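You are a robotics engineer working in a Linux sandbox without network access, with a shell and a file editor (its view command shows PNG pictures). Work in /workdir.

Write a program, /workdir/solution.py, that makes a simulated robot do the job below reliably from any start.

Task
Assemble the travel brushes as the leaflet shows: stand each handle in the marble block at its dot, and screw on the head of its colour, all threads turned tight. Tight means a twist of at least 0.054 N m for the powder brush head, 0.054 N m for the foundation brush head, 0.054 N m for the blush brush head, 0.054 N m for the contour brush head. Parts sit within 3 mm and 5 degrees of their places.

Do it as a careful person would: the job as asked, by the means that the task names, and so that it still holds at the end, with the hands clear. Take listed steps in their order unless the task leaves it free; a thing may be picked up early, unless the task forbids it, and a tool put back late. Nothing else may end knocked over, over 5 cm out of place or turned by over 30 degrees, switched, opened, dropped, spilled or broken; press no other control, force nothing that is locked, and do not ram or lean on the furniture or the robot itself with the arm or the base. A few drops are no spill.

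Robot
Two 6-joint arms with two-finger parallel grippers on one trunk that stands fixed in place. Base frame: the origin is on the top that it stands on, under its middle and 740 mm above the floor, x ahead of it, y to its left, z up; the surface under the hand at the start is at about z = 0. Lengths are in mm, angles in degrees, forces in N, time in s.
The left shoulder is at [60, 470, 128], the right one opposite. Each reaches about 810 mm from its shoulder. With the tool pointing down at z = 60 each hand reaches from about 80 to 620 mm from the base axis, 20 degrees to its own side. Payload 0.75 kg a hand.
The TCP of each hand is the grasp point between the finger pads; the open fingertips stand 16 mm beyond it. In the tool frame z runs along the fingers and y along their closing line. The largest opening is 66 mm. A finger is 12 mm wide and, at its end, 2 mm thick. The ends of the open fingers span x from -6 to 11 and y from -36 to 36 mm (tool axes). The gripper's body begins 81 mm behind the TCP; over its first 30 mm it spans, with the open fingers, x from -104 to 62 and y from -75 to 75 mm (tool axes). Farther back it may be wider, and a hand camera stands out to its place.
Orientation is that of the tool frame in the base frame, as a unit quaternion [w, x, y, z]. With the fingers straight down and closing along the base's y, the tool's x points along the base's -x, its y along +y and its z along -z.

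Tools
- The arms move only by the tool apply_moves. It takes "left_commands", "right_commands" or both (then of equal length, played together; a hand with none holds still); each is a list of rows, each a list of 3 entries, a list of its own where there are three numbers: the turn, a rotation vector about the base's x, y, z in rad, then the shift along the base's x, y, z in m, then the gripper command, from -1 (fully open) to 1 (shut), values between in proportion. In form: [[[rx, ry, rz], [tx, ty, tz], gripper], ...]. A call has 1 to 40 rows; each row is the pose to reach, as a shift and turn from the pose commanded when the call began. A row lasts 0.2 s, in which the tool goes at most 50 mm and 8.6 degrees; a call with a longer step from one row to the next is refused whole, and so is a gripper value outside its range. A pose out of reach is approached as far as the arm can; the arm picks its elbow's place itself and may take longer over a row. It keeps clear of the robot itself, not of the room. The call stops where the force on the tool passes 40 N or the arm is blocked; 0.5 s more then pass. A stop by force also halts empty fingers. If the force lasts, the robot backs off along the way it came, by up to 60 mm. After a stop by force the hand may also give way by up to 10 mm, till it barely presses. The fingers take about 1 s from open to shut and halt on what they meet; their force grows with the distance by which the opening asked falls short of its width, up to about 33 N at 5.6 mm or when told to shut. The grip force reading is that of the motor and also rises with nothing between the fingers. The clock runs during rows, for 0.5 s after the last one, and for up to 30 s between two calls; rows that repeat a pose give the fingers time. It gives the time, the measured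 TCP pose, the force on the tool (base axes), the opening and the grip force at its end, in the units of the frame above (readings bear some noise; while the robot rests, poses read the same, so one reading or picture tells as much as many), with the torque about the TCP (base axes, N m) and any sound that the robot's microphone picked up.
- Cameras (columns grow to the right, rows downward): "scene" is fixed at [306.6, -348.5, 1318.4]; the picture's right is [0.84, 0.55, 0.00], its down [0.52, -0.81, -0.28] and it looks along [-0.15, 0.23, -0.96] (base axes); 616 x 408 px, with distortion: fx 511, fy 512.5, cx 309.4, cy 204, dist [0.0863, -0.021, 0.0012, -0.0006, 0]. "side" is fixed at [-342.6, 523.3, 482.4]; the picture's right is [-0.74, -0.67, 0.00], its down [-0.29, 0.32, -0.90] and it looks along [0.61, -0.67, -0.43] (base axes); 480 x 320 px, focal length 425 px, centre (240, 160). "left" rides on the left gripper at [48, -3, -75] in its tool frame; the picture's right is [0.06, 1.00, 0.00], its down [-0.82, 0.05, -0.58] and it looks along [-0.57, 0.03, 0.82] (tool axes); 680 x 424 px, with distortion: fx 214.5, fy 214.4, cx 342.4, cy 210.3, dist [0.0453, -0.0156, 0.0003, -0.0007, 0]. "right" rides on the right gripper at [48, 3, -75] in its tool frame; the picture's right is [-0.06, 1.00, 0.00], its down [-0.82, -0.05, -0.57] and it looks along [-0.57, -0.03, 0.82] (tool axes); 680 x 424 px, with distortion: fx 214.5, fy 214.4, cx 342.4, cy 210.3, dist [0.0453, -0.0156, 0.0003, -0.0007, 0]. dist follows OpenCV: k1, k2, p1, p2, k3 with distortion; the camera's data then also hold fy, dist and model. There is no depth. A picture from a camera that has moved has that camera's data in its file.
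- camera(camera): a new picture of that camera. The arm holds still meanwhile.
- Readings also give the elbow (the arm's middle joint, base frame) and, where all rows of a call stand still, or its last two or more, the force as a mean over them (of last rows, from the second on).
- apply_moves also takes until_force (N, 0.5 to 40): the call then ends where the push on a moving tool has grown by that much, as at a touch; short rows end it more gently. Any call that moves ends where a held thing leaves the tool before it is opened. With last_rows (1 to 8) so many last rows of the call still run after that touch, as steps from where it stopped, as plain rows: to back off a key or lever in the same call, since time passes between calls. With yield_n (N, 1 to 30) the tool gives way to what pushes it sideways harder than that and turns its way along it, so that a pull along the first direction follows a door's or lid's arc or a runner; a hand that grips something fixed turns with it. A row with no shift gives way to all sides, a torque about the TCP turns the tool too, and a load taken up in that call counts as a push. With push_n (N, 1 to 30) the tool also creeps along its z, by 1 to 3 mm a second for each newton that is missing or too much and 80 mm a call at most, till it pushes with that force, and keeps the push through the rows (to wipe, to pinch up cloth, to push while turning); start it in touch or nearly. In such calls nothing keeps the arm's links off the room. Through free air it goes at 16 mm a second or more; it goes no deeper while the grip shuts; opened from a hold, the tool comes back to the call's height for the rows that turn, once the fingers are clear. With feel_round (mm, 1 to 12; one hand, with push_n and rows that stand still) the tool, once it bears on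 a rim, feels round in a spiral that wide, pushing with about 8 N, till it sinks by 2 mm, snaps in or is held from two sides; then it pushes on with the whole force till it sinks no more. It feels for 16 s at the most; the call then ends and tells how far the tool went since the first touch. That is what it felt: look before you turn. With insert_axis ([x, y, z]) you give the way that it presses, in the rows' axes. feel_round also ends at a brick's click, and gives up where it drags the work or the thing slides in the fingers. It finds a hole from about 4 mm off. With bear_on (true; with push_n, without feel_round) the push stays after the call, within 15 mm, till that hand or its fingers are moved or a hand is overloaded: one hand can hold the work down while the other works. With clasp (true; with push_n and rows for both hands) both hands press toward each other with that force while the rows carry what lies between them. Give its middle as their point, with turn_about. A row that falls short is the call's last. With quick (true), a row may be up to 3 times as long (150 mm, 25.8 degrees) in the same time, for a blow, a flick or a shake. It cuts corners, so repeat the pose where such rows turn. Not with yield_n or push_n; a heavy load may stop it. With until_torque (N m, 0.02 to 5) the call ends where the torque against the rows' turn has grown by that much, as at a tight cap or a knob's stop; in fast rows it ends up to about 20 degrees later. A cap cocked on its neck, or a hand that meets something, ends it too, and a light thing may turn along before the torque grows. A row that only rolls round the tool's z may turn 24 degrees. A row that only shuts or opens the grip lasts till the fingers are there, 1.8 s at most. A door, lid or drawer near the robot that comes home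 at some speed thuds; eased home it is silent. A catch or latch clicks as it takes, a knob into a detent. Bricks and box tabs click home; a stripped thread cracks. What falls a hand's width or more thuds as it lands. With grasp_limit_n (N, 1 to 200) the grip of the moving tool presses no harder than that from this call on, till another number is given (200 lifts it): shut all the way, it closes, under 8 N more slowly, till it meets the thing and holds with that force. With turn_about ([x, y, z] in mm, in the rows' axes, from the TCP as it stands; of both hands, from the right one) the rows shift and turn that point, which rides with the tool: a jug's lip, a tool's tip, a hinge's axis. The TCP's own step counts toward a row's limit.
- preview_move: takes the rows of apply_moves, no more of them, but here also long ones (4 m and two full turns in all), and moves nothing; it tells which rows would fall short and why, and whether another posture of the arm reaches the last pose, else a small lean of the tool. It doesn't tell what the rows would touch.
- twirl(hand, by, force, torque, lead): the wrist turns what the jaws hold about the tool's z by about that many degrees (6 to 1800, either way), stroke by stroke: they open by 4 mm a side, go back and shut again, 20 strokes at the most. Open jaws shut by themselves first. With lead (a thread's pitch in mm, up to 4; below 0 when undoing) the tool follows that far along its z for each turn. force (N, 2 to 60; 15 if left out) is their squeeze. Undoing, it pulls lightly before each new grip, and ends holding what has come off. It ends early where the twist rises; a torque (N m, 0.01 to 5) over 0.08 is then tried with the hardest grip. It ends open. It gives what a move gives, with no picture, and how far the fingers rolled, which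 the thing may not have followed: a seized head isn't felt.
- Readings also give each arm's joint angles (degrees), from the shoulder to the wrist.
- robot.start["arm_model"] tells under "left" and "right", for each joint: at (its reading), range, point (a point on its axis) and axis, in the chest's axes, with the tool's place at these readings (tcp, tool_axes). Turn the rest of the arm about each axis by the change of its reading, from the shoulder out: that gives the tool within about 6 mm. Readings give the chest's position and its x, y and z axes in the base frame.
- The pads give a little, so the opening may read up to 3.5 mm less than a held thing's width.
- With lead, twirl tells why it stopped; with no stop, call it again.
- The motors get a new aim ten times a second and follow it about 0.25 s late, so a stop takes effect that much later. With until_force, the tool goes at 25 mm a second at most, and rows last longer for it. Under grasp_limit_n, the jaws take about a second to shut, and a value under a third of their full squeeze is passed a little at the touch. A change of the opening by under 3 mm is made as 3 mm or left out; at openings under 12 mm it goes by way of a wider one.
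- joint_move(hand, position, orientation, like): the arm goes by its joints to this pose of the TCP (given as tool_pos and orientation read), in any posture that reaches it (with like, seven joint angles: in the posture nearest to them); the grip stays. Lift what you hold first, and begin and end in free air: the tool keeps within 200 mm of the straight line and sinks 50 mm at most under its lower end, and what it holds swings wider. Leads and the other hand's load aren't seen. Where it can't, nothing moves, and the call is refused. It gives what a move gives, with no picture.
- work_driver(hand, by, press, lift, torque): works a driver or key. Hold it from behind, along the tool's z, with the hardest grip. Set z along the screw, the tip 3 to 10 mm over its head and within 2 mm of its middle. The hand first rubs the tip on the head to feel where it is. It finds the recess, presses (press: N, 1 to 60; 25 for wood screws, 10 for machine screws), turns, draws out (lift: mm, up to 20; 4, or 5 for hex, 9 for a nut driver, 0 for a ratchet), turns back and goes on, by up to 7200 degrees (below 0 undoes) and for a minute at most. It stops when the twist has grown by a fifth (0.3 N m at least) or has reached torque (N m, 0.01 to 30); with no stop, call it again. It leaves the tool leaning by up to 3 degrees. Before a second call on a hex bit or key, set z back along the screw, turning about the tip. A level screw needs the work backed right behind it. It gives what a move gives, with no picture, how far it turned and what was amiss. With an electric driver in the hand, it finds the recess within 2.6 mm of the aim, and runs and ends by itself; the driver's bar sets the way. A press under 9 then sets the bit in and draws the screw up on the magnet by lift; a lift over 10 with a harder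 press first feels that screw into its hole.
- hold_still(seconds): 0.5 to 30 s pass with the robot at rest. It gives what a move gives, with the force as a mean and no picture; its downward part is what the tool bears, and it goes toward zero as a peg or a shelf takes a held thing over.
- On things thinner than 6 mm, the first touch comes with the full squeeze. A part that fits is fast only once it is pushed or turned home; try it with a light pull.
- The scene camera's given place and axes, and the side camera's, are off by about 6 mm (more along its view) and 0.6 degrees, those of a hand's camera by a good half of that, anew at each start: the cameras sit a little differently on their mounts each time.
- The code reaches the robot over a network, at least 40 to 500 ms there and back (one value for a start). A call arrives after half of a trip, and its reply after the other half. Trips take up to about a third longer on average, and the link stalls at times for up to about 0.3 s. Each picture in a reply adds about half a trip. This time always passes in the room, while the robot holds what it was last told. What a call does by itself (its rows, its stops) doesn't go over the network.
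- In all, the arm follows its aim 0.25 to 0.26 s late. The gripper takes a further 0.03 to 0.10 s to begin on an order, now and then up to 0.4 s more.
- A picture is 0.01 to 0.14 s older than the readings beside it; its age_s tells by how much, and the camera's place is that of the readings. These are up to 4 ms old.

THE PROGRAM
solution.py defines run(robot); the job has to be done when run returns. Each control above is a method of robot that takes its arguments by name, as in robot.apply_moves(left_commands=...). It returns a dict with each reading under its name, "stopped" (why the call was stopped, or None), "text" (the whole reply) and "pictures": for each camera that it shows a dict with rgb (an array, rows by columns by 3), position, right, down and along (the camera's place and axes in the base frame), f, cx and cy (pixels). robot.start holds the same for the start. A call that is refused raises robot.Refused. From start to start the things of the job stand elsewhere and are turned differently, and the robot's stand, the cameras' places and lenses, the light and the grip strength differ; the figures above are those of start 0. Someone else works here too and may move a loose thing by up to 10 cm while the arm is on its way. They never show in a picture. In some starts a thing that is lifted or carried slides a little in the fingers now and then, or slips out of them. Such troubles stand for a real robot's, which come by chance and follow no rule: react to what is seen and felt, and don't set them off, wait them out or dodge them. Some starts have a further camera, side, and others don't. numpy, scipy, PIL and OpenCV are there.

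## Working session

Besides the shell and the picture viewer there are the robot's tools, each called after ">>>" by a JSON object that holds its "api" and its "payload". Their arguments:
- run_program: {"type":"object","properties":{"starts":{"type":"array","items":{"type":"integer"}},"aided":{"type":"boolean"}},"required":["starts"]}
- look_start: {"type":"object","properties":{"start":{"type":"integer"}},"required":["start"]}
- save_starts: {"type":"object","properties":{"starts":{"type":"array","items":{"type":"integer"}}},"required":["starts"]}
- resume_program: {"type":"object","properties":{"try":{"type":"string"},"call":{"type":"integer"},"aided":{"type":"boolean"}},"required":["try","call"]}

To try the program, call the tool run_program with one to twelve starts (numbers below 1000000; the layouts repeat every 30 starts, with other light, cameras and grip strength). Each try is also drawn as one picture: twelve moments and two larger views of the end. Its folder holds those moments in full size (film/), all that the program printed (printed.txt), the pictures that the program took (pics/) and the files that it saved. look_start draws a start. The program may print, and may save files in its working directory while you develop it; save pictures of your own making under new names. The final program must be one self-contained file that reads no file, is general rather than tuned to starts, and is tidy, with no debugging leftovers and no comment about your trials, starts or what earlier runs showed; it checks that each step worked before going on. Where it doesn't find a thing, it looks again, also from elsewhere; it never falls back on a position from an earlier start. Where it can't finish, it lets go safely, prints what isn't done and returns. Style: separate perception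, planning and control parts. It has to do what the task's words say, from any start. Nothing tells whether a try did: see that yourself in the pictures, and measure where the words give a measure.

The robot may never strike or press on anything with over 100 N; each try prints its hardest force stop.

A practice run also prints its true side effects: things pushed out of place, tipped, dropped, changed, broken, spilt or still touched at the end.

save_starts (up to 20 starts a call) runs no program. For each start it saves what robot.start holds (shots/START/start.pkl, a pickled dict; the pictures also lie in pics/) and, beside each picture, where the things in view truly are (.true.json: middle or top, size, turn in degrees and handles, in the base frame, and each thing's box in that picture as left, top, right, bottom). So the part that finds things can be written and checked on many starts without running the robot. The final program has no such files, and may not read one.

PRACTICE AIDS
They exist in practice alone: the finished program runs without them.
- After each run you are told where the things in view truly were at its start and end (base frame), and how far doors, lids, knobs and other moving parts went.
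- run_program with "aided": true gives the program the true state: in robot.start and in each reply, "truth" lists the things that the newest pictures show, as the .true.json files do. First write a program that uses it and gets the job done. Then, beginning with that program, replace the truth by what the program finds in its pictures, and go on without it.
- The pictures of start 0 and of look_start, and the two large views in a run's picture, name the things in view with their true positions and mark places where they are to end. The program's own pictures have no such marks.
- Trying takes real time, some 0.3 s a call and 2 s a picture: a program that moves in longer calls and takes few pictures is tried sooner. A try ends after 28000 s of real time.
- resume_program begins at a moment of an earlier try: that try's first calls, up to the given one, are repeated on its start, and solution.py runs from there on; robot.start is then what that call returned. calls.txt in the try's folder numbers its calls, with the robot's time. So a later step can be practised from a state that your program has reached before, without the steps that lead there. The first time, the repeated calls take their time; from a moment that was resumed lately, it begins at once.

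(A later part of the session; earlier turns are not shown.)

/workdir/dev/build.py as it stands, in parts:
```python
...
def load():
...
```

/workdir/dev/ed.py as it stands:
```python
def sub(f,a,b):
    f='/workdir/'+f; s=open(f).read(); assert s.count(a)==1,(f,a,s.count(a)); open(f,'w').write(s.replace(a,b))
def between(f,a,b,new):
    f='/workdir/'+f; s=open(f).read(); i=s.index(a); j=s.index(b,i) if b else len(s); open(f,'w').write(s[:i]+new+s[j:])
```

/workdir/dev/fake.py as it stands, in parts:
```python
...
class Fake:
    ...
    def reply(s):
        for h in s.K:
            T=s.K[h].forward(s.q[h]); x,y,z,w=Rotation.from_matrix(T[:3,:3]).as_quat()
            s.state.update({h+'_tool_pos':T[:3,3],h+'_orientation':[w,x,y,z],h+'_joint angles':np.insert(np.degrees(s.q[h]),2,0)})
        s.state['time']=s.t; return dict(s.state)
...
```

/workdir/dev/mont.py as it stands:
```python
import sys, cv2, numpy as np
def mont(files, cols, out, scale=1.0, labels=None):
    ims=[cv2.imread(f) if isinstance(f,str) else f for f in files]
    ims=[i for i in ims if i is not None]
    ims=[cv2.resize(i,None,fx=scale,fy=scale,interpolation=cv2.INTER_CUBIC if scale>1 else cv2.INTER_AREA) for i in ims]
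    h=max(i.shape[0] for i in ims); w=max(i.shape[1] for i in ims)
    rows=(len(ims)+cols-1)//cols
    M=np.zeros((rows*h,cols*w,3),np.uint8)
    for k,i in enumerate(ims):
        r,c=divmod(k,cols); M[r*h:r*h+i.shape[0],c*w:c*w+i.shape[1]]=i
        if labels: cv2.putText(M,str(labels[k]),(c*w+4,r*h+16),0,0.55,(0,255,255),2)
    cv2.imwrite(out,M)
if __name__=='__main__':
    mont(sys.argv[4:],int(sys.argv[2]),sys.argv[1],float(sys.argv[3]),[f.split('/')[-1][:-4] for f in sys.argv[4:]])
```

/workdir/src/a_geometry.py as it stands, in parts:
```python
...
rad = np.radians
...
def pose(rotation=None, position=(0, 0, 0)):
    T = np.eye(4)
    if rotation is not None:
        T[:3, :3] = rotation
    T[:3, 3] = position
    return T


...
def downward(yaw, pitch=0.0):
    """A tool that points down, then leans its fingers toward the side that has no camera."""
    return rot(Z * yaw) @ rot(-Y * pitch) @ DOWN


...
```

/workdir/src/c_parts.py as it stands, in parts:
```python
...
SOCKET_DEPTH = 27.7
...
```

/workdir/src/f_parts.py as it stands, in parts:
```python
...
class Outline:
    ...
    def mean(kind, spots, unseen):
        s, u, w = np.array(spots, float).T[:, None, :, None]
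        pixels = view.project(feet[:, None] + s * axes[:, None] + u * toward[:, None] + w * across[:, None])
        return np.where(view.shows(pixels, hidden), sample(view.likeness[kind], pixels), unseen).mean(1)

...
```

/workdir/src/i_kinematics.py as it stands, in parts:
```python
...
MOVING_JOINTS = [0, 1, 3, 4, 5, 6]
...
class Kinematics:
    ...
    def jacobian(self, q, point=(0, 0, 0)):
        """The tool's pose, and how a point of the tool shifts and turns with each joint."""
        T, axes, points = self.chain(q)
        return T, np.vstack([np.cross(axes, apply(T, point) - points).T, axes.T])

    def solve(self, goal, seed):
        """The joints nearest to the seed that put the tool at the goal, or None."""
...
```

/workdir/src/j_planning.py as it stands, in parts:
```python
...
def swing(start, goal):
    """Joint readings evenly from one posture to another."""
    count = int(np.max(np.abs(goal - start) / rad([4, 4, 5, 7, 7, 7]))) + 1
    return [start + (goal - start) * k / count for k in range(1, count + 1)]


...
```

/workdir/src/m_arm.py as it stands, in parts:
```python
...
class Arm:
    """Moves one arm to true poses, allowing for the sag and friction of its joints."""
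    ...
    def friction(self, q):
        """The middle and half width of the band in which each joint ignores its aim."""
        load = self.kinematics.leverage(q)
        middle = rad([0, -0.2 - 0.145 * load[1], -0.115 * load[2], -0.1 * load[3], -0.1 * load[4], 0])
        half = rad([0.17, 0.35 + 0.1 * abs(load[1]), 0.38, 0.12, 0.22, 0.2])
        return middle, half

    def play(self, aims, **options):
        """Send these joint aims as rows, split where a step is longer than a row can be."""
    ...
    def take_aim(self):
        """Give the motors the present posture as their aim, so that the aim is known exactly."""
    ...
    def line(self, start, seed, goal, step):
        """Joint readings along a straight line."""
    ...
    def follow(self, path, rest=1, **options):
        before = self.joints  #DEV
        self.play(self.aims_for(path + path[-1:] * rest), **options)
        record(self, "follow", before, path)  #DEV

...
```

View /workdir/view/m.png

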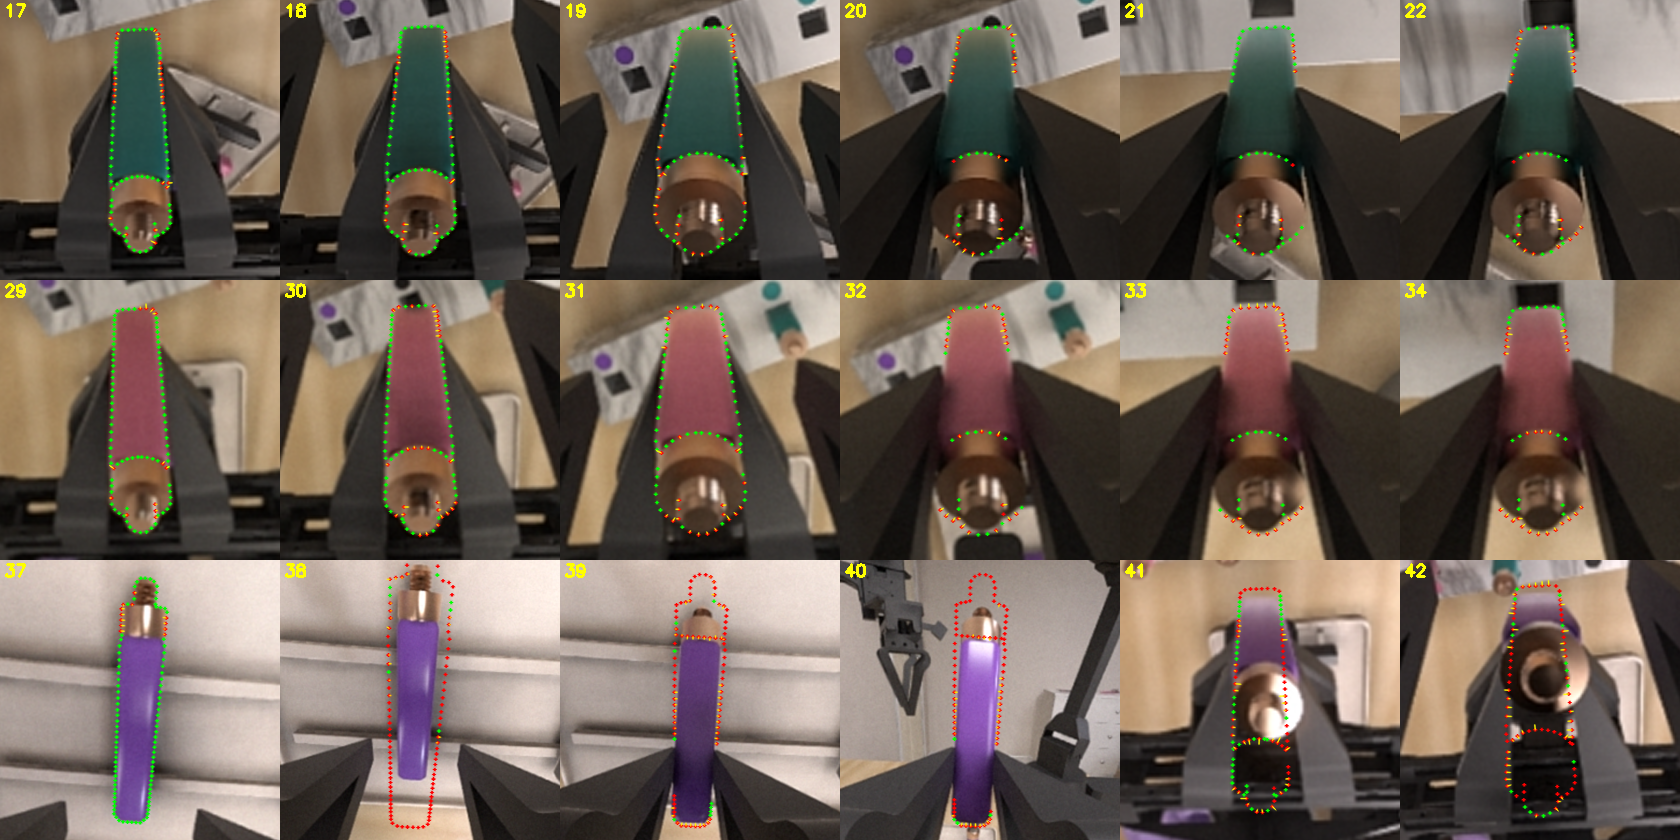

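```bash
cd /workdir && cat >> dev/tools.py <<'E'
def moves(run):
    out=[]
    with open(f'/workdir/runs/{run}/moves.pkl','rb') as f:
        while True:
            try: out.append(pickle.load(f))
            except EOFError: return out
E
python3 - <<'E'
import sys; sys.path.insert(0,'dev')
from tools import *
D=np.degrees
for run,t0,t1 in(('011_start20',103,113),('011_start9',218,236),('011_start9',128,160)):
    print(run)
    for m in moves(run):
        if t0<=m['t']<=t1 and m['hand']=='right': print(f"{m['t']:.0f}",m['kind'][0],m['count'],'want',D(m['path'][-1]-m['before'])[:5],'got',D(m['reached']-m['before'])[:5],'aim-q',D(m['aim']-m['reached'])[:5],m['load'][1:3])
import matplotlib; matplotlib.use('Agg'); import matplotlib.pyplot as plt
fig,ax=plt.subplots(2,3,figsize=(16,9))
for run,mk in zip(('011_start20','011_start9','011_start7'),'o^s'):
  for hand,cm in(('left',('orange','cyan')),('right',('red','blue'))):
    M=[m for m in moves(run) if m['hand']==hand]
    for j in range(6):
        for m in M:
            d=D(m['reached']-m['before'])[j]; last=D(m['path'][-1]-(m['path'][-2] if len(m['path'])>1 else m['before']))[j]
            if abs(d)>.15 and d*last>0 and abs(last)>.05: ax.flat[j].plot(m['load'][j] if j in(1,2,3,4) else last,D(m['aim']-m['reached'])[j],mk,color=cm[int(d<0)],ms=3+2*(m['kind']=='settle'),mfc='none' if m['kind']=='settle' else None)
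for a in ax.flat: a.grid()
plt.tight_layout(); plt.savefig('view/m.png',dpi=90)
E
```

```text
011_start20
104 f 3 want [ 10.85   6.26  13.4   -1.   -18.99] got [ 11.01   6.41  12.7   -1.04 -18.77] aim-q [-0.01 -0.49  0.55 -0.06 -0.42] [7.25 4.04]
105 f 3 want [ 0.02  2.05  3.85 -0.33 -4.69] got [ 0.09  2.12  3.37 -0.39 -4.66] aim-q [-0.04 -0.41  0.35 -0.05 -0.23] [7.37 3.95]
106 f 1 want [-0.18  0.24  1.74  0.27 -1.71] got [-0.09  0.47  0.98  0.22 -1.48] aim-q [-0.23 -0.58  0.63  0.16 -0.42] [7.39 3.92]
108 s 1 want [-0.08 -0.08  0.5   0.04  0.06] got [-0.02 -0.02  0.06  0.08  0.19] aim-q [-0.2  -2.25  0.31  0.07  0.05] [7.38 3.92]
108 s 1 want [-0.07 -0.07  0.45 -0.02 -0.15] got [-0.02 -0.05  0.03 -0.07  0.01] aim-q [-0.24 -2.26  0.5   0.04 -0.35] [7.38 3.92]
109 s 1 want [-0.04 -0.03  0.44  0.04 -0.17] got [-0.19  0.01  0.27  0.16 -0.11] aim-q [-0.07 -1.3   0.46 -0.02 -0.38] [7.37 3.91]
110 s 1 want [ 0.14 -0.08  0.25 -0.11 -0.15] got [ 0.16 -0.03  0.32 -0.08 -0.26] aim-q [ 0.12 -2.24  0.4  -0.12 -0.32] [7.36 3.91]
112 f 5 want [-0.02  0.61  1.53 -0.04 -2.25] got [ 0.08  0.09  0.22  0.   -1.45] aim-q [-0.12  0.17  1.19 -0.06 -1.  ] [7.38 3.91]
011_start9
219 f 5 want [ 17.03   1.58  20.5   -0.83 -21.26] got [ 17.17   1.29  20.4   -0.78 -21.12] aim-q [ 0.01 -0.01 -0.02 -0.14 -0.33] [6.63 3.97]
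222 f 4 want [-0.01  2.01  4.36 -0.19 -5.87] got [-0.    1.8   4.32 -0.32 -5.81] aim-q [-0.03 -0.09 -0.08  0.05 -0.26] [6.7  3.86]
224 f 1 want [-0.2   0.5   1.33  0.21 -1.74] got [-0.02  0.59  0.93  0.15 -1.57] aim-q [-0.33 -0.4   0.28  0.17 -0.36] [6.73 3.82]
225 s 1 want [-0.17 -0.02  0.28  0.05 -0.04] got [-0.04  0.02  0.01 -0.06  0.01] aim-q [-0.27 -1.21  0.15  0.21 -0.24] [6.73 3.82]
227 s 1 want [-0.13 -0.03  0.27  0.11 -0.05] got [-0.15  0.02 -0.01  0.    0.06] aim-q [-0.22 -1.22  0.35  0.28 -0.33] [6.73 3.82]
228 s 1 want [ 0.01 -0.04  0.27  0.11 -0.1 ] got [-0.02 -0.01  0.23  0.41 -0.16] aim-q [ 0.03 -2.07  0.3  -0.04 -0.24] [6.72 3.82]
230 s 1 want [ 0.02 -0.07  0.11 -0.28 -0.02] got [-0.   -0.03  0.17 -0.13 -0.02] aim-q [ 0.02 -2.13  0.27 -0.25 -0.  ] [6.71 3.81]
232 f 5 want [ 0.02  0.75  1.41 -0.17 -2.3 ] got [ 0.13  0.82  0.9  -0.14 -2.21] aim-q [-0.1  -0.38  0.4  -0.1  -0.28] [6.76 3.77]
235 f 8 want [-0.13  1.43  2.53 -0.05 -3.62] got [-0.03  0.3   2.1  -0.07 -3.34] aim-q [-0.15  0.83  0.33  0.01 -0.47] [6.74 3.72]
011_start9
131 f 3 want [  9.41   6.23  13.66  -0.22 -19.56] got [  9.42   5.83  13.59  -0.32 -19.45] aim-q [ 0.13  0.06 -0.07  0.01 -0.3 ] [7.2  4.01]
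134 f 4 want [ 0.22  2.44  3.45 -0.25 -4.76] got [ 0.1   2.48  3.08 -0.26 -4.68] aim-q [ 0.24 -0.37  0.23 -0.07 -0.27] [7.35 3.92]
136 f 1 want [ 0.1   0.22  1.69 -0.11 -1.76] got [ 0.04  0.41  1.2  -0.02 -1.6 ] aim-q [ 0.2  -0.53  0.37 -0.18 -0.35] [7.36 3.89]
138 s 1 want [ 0.05 -0.08  0.31 -0.08  0.04] got [ 0.04 -0.04  0.11 -0.03  0.03] aim-q [ 0.16 -2.23  0.08 -0.14  0.19] [7.35 3.89]
139 s 1 want [ 0.01 -0.06  0.25 -0.06 -0.03] got [-0.03 -0.02  0.08  0.07  0.05] aim-q [ 0.05 -2.28  0.21 -0.26 -0.08] [7.35 3.89]
140 s 1 want [ 0.04 -0.06  0.19 -0.12 -0.11] got [ 0.08 -0.02  0.45 -0.39 -0.28] aim-q [ 0.11 -2.32 -0.08  0.05 -0.01] [7.34 3.88]
142 s 1 want [-0.02 -0.12 -0.12  0.24  0.02] got [-0.02 -0.07 -0.2   0.28  0.02] aim-q [ 0.01 -2.41 -0.68  0.07  0.  ] [7.34 3.89]
144 f 5 want [-0.01  0.69  1.51 -0.03 -2.15] got [-0.05  0.45  1.55 -0.02 -2.42] aim-q [ 0.02 -0.11 -0.17 -0.02  0.09] [7.35 3.85]
147 f 8 want [ 0.02  1.59  2.01 -0.02 -3.13] got [-0.02  1.17  1.68 -0.01 -2.79] aim-q [ 0.04  0.07  0.22 -0.   -0.53] [7.39 3.78]
153 f 4 want [ 0.03 -3.06 -6.19  0.01  9.24] got [ 0.34 -2.36 -6.96 -0.06  9.39] aim-q [-0.28 -2.87 -0.01  0.09  0.02] [7.35 3.97]Traceback (most recent call last):
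  File "<stdin>", line 8, in <module>
ModuleNotFoundError: No module named 'matplotlib'
```

View /workdir/view/m.png

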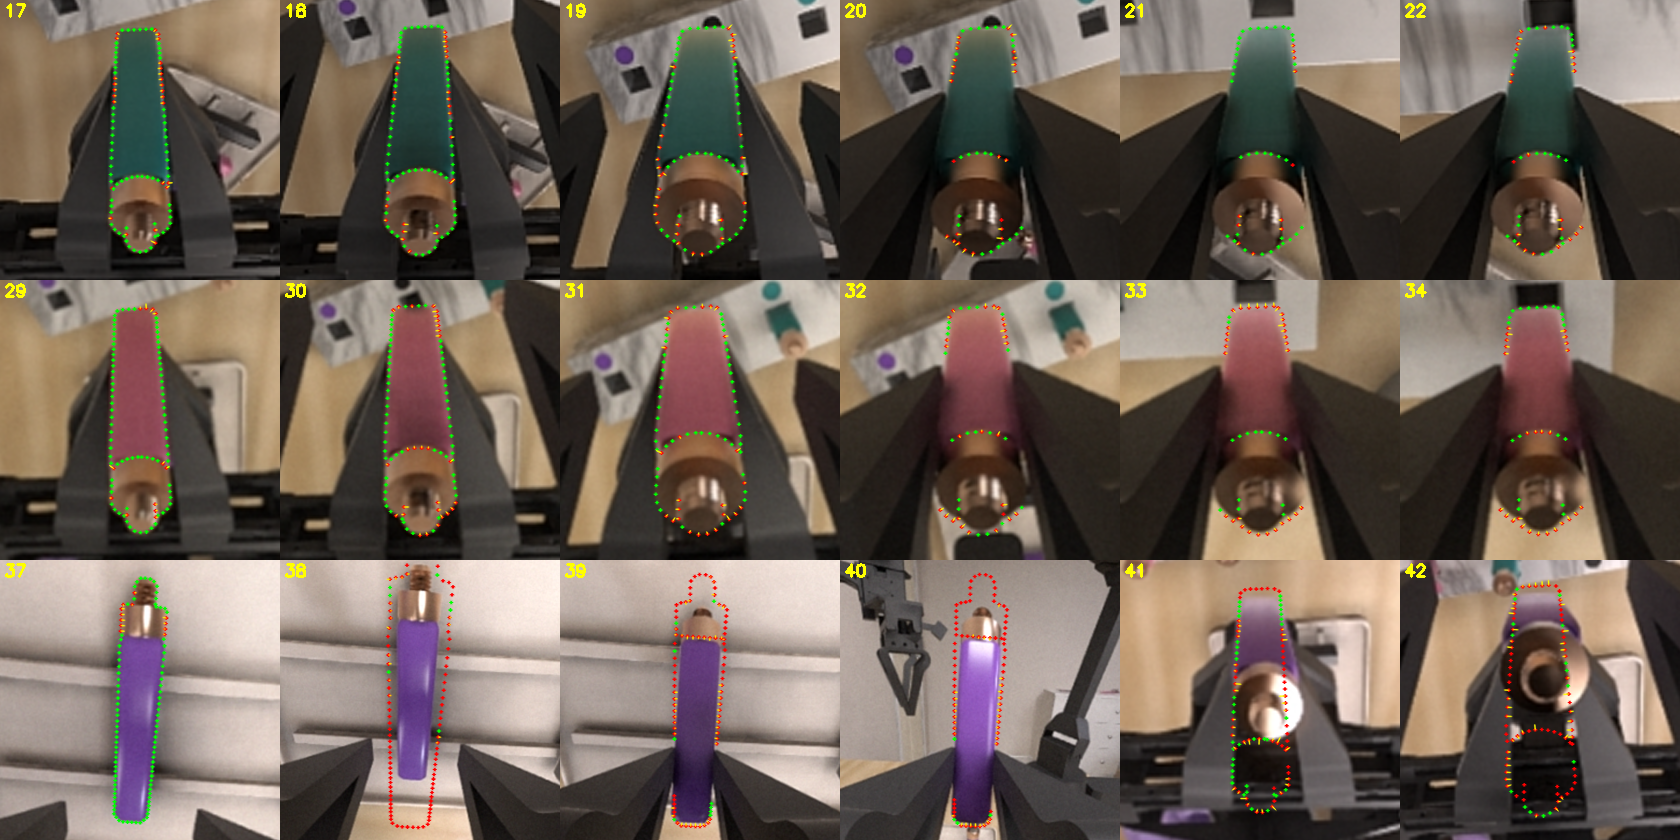

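```bash
cd /workdir
cat > dev/exp5.py <<'E'
def run(robot):
    R=Arm(robot,'right'); R.take_aim(); out=[]
    q0=R.kinematics.solve(pose(downward(rad(30)),(200,-40,150)),R.joints)
    R.follow(swing(R.joints,q0)); a0=q0+R.friction(q0)[0]
    def go(tag,aims):
        R.play(aims); out.append((tag,R.reply['time'],np.degrees(R.aim-a0),np.degrees(R.joints-q0),R.reply['right_joint angles'],R.reply['right_contact_force'],R.reply['right_torque']))
    go('0',[a0]); s=rad([.06,.25,.15,.06,.09,.06])
    for k in list(range(1,13))+list(range(11,-13,-1))+list(range(-11,1)): go('A',[a0+s*k])
    amp=rad([.45,1.9,1.0,.45,.6,.45]); rng=np.random.default_rng(0)
    for rep,n,gain in((1,10,1),(1,10,2),(2,8,1),(2,8,1.5)):
        for k in range(4):
            go('off',[a0+amp*2*rng.choice([-1,1],6)]*2)
            go(f'B{rep}{n}{gain}',[a0+gain*amp*(1-i/n)*(-1)**i for i in range(n+1) for _ in range(rep)])
    d=rad([1,3,3,1,-3,1])
    for rep in range(2):
        go('up',[a0-d]*2); go('C',[a0-d*.6,a0-d*.3,a0])
        for k in range(3): go('C',[a0])
        go('C',[a0]*20)
    pickle.dump(out,open('out.pkl','wb'))
E
python3 dev/build.py dev/exp5.py
```

```text
(no output)
```

>>> {"api": "run_program", "payload": {"starts": [9,20], "aided": true}}

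```text
start 9: the program ran to its end; ended at 179 s after 95 calls; force stops 0; side effects: none; picture: runs/012_start9/film.png
truly, at the start (base frame, mm): marble block middle [217.0, -24.0, 18.0], turned 20.0 degrees; pink brush handle middle [217.0, 183.0, 19.0], turned -86.0 degrees; teal brush handle middle [211.0, 273.0, 19.0], turned -86.0 degrees; black brush handle middle [220.0, 138.0, 19.0], turned -86.0 degrees; purple brush handle middle [214.0, 228.0, 19.0], turned -86.0 degrees; powder brush head middle [294.0, -343.0, 33.0], turned -83.0 degrees; foundation brush head middle [215.0, -272.0, 30.0], turned -83.0 degrees; blush brush head middle [285.0, -263.0, 29.0], turned -83.0 degrees; contour brush head middle [225.0, -351.0, 26.0], turned -83.0 degrees; brush head tray middle [255.0, -307.0, 6.0], turned -83.0 degrees; leaflet middle [503.0, -71.0, 133.0], turned -90.0 degrees; handle tray middle [217.0, 205.0, 6.0], turned -86.0 degrees; lilac pyjama shorts middle [289.0, 474.0, 34.0], its own corners (two of the hem, then the upper outer ends) [[279.0, 428.0, 1.0], [408.0, 437.0, 1.0], [407.0, 542.0, 5.0], [259.0, 567.0, 2.0]], the middle of its top edge [365.0, 494.0, 1.0], 18% lying open
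truly, at the end (base frame, mm): marble block middle [217.0, -24.0, 18.0], turned 20.0 degrees; pink brush handle middle [217.0, 183.0, 19.0], turned -86.0 degrees; teal brush handle middle [211.0, 273.0, 19.0], turned -86.0 degrees; black brush handle middle [220.0, 138.0, 19.0], turned -86.0 degrees; purple brush handle middle [214.0, 228.0, 19.0], turned -86.0 degrees; powder brush head middle [294.0, -343.0, 33.0], turned -83.0 degrees; foundation brush head middle [215.0, -272.0, 30.0], turned -83.0 degrees; blush brush head middle [285.0, -263.0, 29.0], turned -83.0 degrees; contour brush head middle [225.0, -351.0, 26.0], turned -83.0 degrees; leaflet middle [503.0, -71.0, 133.0], turned -90.0 degrees; handle tray middle [217.0, 205.0, 6.0], turned -86.0 degrees; brush head tray middle [255.0, -307.0, 6.0], turned -83.0 degrees; lilac pyjama shorts middle [289.0, 474.0, 34.0], its own corners (two of the hem, then the upper outer ends) [[279.0, 428.0, 1.0], [408.0, 437.0, 1.0], [407.0, 542.0, 5.0], [259.0, 567.0, 2.0]], the middle of its top edge [365.0, 494.0, 1.0], 18% lying open

start 20: the program ran to its end; ended at 135 s after 95 calls; force stops 0; side effects: none; picture: runs/012_start20/film.png
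truly, at the start (base frame, mm): marble block middle [209.0, -31.0, 18.0], turned 16.0 degrees; pink brush handle middle [197.0, 183.0, 19.0], turned -121.0 degrees; teal brush handle middle [243.0, 260.0, 19.0], turned -121.0 degrees; black brush handle middle [173.0, 144.0, 19.0], turned -121.0 degrees; purple brush handle middle [220.0, 221.0, 19.0], turned -121.0 degrees; powder brush head middle [291.0, -310.0, 33.0], turned -83.0 degrees; foundation brush head middle [211.0, -240.0, 30.0], turned -83.0 degrees; blush brush head middle [280.0, -231.0, 29.0], turned -83.0 degrees; contour brush head middle [221.0, -319.0, 26.0], turned -83.0 degrees; handle tray middle [210.0, 201.0, 6.0], turned -121.0 degrees; leaflet middle [476.0, -81.0, 133.0], turned -98.0 degrees; brush head tray middle [251.0, -275.0, 6.0], turned -83.0 degrees; lilac pyjama shorts middle [289.0, 474.0, 34.0], its own corners (two of the hem, then the upper outer ends) [[279.0, 428.0, 1.0], [408.0, 437.0, 1.0], [407.0, 541.0, 5.0], [259.0, 567.0, 2.0]], the middle of its top edge [365.0, 494.0, 1.0], 18% lying open
truly, at the end (base frame, mm): marble block middle [209.0, -31.0, 18.0], turned 16.0 degrees; pink brush handle middle [197.0, 183.0, 19.0], turned -121.0 degrees; teal brush handle middle [243.0, 260.0, 19.0], turned -121.0 degrees; black brush handle middle [173.0, 144.0, 19.0], turned -121.0 degrees; purple brush handle middle [220.0, 221.0, 19.0], turned -121.0 degrees; powder brush head middle [291.0, -310.0, 33.0], turned -83.0 degrees; foundation brush head middle [211.0, -240.0, 30.0], turned -83.0 degrees; blush brush head middle [280.0, -231.0, 29.0], turned -83.0 degrees; contour brush head middle [221.0, -319.0, 26.0], turned -83.0 degrees; handle tray middle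 [210.0, 201.0, 6.0], turned -121.0 degrees; leaflet middle [476.0, -81.0, 133.0], turned -98.0 degrees; brush head tray middle [251.0, -275.0, 6.0], turned -83.0 degrees; lilac pyjama shorts middle [289.0, 474.0, 34.0], its own corners (two of the hem, then the upper outer ends) [[279.0, 428.0, 1.0], [408.0, 437.0, 1.0], [407.0, 541.0, 5.0], [259.0, 567.0, 2.0]], the middle of its top edge [365.0, 494.0, 1.0], 18% lying open
```

```bash
cd /workdir && cat >> dev/tools.py <<'E'
def plot(series,size=(500,330),title=''):
    """series: (xs, ys, colour, joined)"""
    im=np.full((size[1],size[0],3),255,np.uint8); A=np.vstack([np.c_[s[0],s[1]] for s in series]); lo,hi=A.min(0),A.max(0); lo,hi=lo-.06*(hi-lo)-1e-6,hi+.06*(hi-lo)+1e-6
    P=lambda x,y:(int((x-lo[0])/(hi[0]-lo[0])*size[0]),int((hi[1]-y)/(hi[1]-lo[1])*size[1]))
    for ax in(0,1):
        r=(hi[ax]-lo[ax])/6; st=10**np.floor(np.log10(r)); st*=min((1,2,5,10),key=lambda k:abs(k*st-r))
        for t in np.arange(np.ceil(lo[ax]/st),hi[ax]/st)*st:
            a,b=(P(t,lo[1]),P(t,hi[1])) if ax==0 else (P(lo[0],t),P(hi[0],t)); cv2.line(im,a,b,(220,220,220)); cv2.putText(im,f'{t:.3g}',(a[0]+2,a[1]-3),0,.38,(0,0,0))
    for xs,ys,c,j in series:
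        pts=[P(x,y) for x,y in zip(xs,ys)]
        for p in pts: cv2.circle(im,p,2,c,-1)
        if j: cv2.polylines(im,[np.array(pts)],False,c)
    cv2.putText(im,title,(50,16),0,.5,(0,0,0)); return im
E
python3 - <<'E'
import sys; sys.path.insert(0,'dev')
from tools import *
O=[pickle.load(open(f'runs/012_start{s}/out.pkl','rb')) for s in(9,20)]
ims=[]
for j in range(6):
    ims.append(plot([([o[2][j] for o in out if o[0]=='A'],[o[3][j] for o in out if o[0]=='A'],c,True) for out,c in zip(O,((255,0,0),(0,0,255)))],title=f'j{j+1} q vs aim'))
mont(ims,3,'view/m.png',1,['']*6)
for out in O:
    for tag in sorted({o[0] for o in out if o[0][0]=='B'}):
        a=np.array([o[3] for o in out if o[0]==tag]); print(tag,a.mean(0),a.std(0))
    for o in [o for o in out if o[0]=='C'][:5]: print(round(o[1]),o[3])
E
```

```text
B1101 [-0.06  0.41  0.02  0.05 -0.12 -0.05] [0.04 0.2  0.25 0.09 0.06 0.04]
B1102 [-0.1   0.21 -0.2  -0.05  0.   -0.09] [0.13 0.18 0.38 0.04 0.1  0.03]
B281 [-0.02  0.38 -0.34  0.03  0.07 -0.07] [0.02 0.23 0.26 0.04 0.2  0.05]
B281.5 [ 0.01  0.28 -0.28  0.04  0.03  0.02] [0.08 0.26 0.42 0.05 0.33 0.09]
159 [-0.21 -0.76 -1.14 -0.    0.71 -0.22]
160 [-0.15 -0.69 -1.07  0.07  0.62 -0.14]
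161 [-0.15 -0.67 -1.04  0.08  0.61 -0.14]
162 [-0.14 -0.67 -0.99  0.05  0.6  -0.14]
167 [-0.16 -0.58 -0.9   0.06  0.53 -0.15]
B1101 [ 0.02  0.26  0.17 -0.04 -0.15  0.1 ] [0.09 0.62 0.21 0.01 0.1  0.18]
B1102 [ 0.01  0.18 -0.06 -0.03 -0.15 -0.03] [0.09 0.38 0.61 0.03 0.22 0.12]
B281 [-0.19 -0.   -0.05 -0.12 -0.15 -0.31] [0.13 0.12 0.17 0.09 0.11 0.14]
B281.5 [ 0.05 -0.02  0.09 -0.1  -0.12 -0.07] [0.09 0.44 0.4  0.12 0.12 0.09]
120 [-0.04 -1.05 -0.42 -0.21 -0.1  -0.17]
120 [-0.02 -0.94 -0.45 -0.2  -0.09 -0.1 ]
121 [ 0.   -0.94 -0.41 -0.24 -0.11 -0.15]
122 [ 0.02 -0.93 -0.38 -0.25 -0.11 -0.14]
126 [ 0.05 -0.87 -0.26 -0.25 -0.11 -0.08]
```

View /workdir/view/m.png

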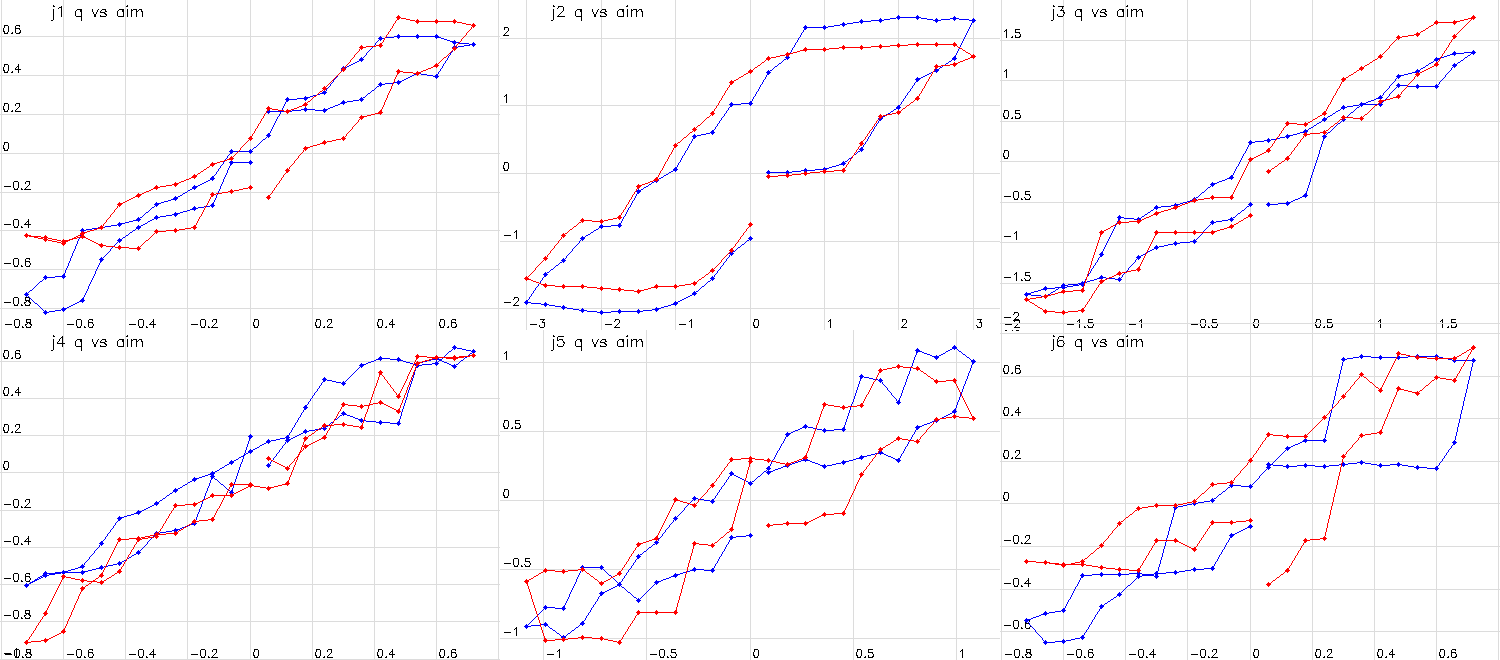

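```bash
cd /workdir && python3 - <<'E'
import sys; sys.path.insert(0,'dev')
from fake import *
O=[pickle.load(open(f'runs/012_start{s}/out.pkl','rb')) for s in(9,20)]
K=Fake(9).K['right']; ims=[];ims2=[]
R=[]
for out in O:
    rows=[]
    for o in out:
        T,J=K.jacobian(rad(np.array(o[4])[MOVING_JOINTS])); tau=J.T@np.r_[np.array(o[5])/1000,o[6]]
        rows.append(np.r_[o[2]-o[3],tau,o[2],o[3]])
    R.append(np.array(rows))
for j in range(6):
    ims.append(plot([(r[:,j],r[:,6+j],c,False) for r,c in zip(R,((255,0,0),(0,0,255)))],(400,260),f'j{j+1} tau vs aim-q'))
    ims2.append(plot([(np.arange(48),r[1:49,6+j],c,True) for r,c in zip(R,((255,0,0),(0,0,255)))],(400,260),f'j{j+1} tau over staircase'))
mont(ims+ims2,4,'view/m.png',1,['']*12)
q0=rad(np.array(O[0][0][4])[MOVING_JOINTS]); T,J=K.jacobian(q0); print(np.degrees(q0))
for r,out in zip(R,O):
    B=[i for i,o in enumerate(out) if o[0][0]=='B']
    print((rad(r[B,18:24])@J.T*[1,1,1,57.3,57.3,57.3]).std(0)); print(np.corrcoef(r[B,18:24].T))
E
```

```text
[72.2 19.3 78.3  0.1 82.2 42.1]
[0.82 1.01 2.05 0.24 0.1  0.08]
[[ 1.   -0.1   0.25  0.08 -0.1   0.55]
 [-0.1   1.   -0.39  0.51  0.25 -0.05]
 [ 0.25 -0.39  1.   -0.38 -0.8   0.  ]
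 [ 0.08  0.51 -0.38  1.    0.15  0.01]
 [-0.1   0.25 -0.8   0.15  1.    0.14]
 [ 0.55 -0.05  0.    0.01  0.14  1.  ]]
[1.23 1.32 2.89 0.37 0.15 0.13]
[[ 1.   -0.19  0.32 -0.19 -0.31  0.79]
 [-0.19  1.   -0.58  0.15  0.51 -0.11]
 [ 0.32 -0.58  1.   -0.18 -0.77  0.19]
 [-0.19  0.15 -0.18  1.    0.26  0.13]
 [-0.31  0.51 -0.77  0.26  1.   -0.05]
 [ 0.79 -0.11  0.19  0.13 -0.05  1.  ]]
```

View /workdir/view/m.png

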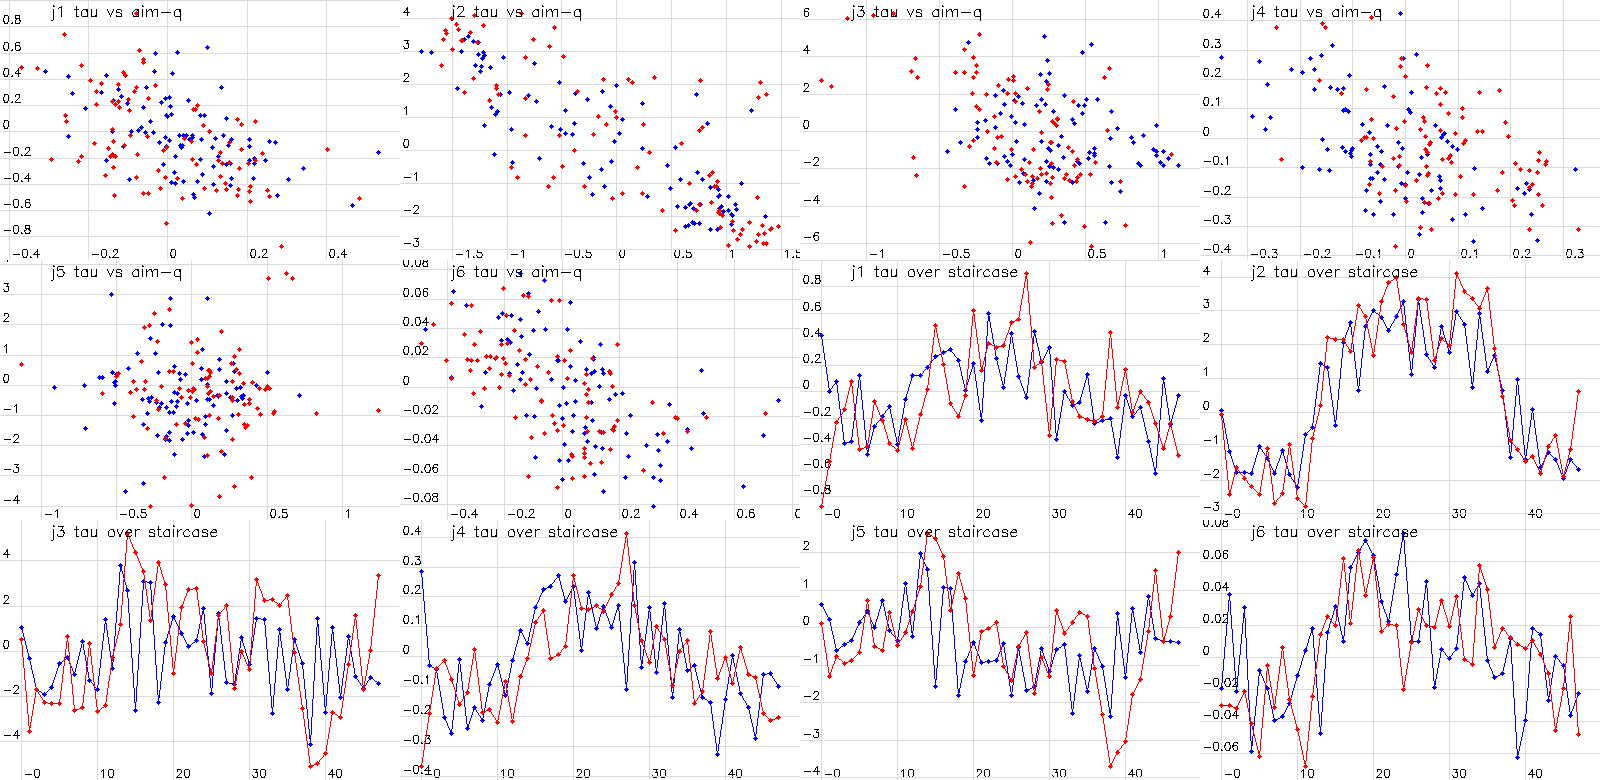

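```bash
cd /workdir && python3 - <<'E'
import sys; sys.path.insert(0,'dev')
from fake import *
O=[pickle.load(open(f'runs/012_start{s}/out.pkl','rb')) for s in(9,20)]
K=Fake(9).K['right']; q0=rad(np.array(O[0][0][4])[MOVING_JOINTS]); T,J=K.jacobian(q0)
half=np.array([.1,1.1,.25,.08,.22,.15]); ims=[]
for out in O:
    raw=np.array([np.array(o[4])[MOVING_JOINTS]-o[3] for o in out]); print('raw-refined sd',raw.std(0))
    E=[];p=out[0][3].copy()
    for o in out:
        p=o[2].copy() if o[0][0]=='B' else np.clip(p,o[2]-half,o[2]+half)
        E.append(J@rad(o[3]-p)*[1,1,1,57.3,57.3,57.3])
    E=np.array(E); n=np.arange(len(E))
    ims.append(plot([(n,E[:,k],c,True) for k,c in enumerate(((0,0,255),(0,160,0),(255,0,0)))],(800,330),'shift xyz'))
    ims.append(plot([(n,E[:,3+k],c,True) for k,c in enumerate(((0,0,255),(0,160,0),(255,0,0)))],(800,330),'turn'))
    print([o[0] for o in out].index('off'),[o[0] for o in out].index('up'),E.std(0))
mont(ims,2,'view/m.png',1,['']*4)
E
sed -n 5,9p runs/012_start9/calls.txt; python3 - <<'E'
import pickle
d=pickle.load(open('/workdir/shots/0/start.pkl','rb')); print(d['text'][:1500]); print(d['right_tool_pos'],d['right_orientation'])
E
```

```text
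raw-refined sd [0.03 0.03 0.03 0.02 0.02 0.02]
49 81 [1.02 0.84 1.49 0.19 0.1  0.12]
raw-refined sd [0.03 0.03 0.03 0.02 0.02 0.02]
49 81 [1.03 1.11 1.73 0.26 0.14 0.14]
5 8.1 s apply_moves
6 9.3 s apply_moves
7 10.5 s apply_moves
8 11.7 s apply_moves
9 13.0 s apply_moves
time: 0.0
left_tool_pos: [338.3, 106.4, 251.5]
left_orientation: [-0.004, 0.0, 1.0, 0.005]
left_contact_force: [0.9, -0.5, 0.0]
left_torque: [0.02, 0.05, 0.02]
left_opening: 66.0
left_finger_force: 0.0
left_joint angles: [52.6, 22.2, 0.0, 54.8, 0.0, 103.9, 52.5]
left_elbow: [162.0, 335.9, 382.8]
right_tool_pos: [328.0, -133.4, 224.4]
right_orientation: [-0.004, 0.003, 1.0, -0.004]
right_contact_force: [-0.2, -0.5, -0.5]
right_torque: [0.0, 0.0, 0.01]
right_opening: 66.0
right_finger_force: 0.0
right_joint angles: [51.5, 14.6, 0.0, 71.4, 0.0, 94.7, 51.7]
right_elbow: [142.9, -365.9, 403.0]
chest position: [0.2, 0.1, 128.0]
chest axes: [[1.0, 0.0, 0.0], [0.0, 1.0, 0.0], [0.0, 0.0, 1.0]]
[328.0, -133.4, 224.4] [-0.004, 0.003, 1.0, -0.004]
```

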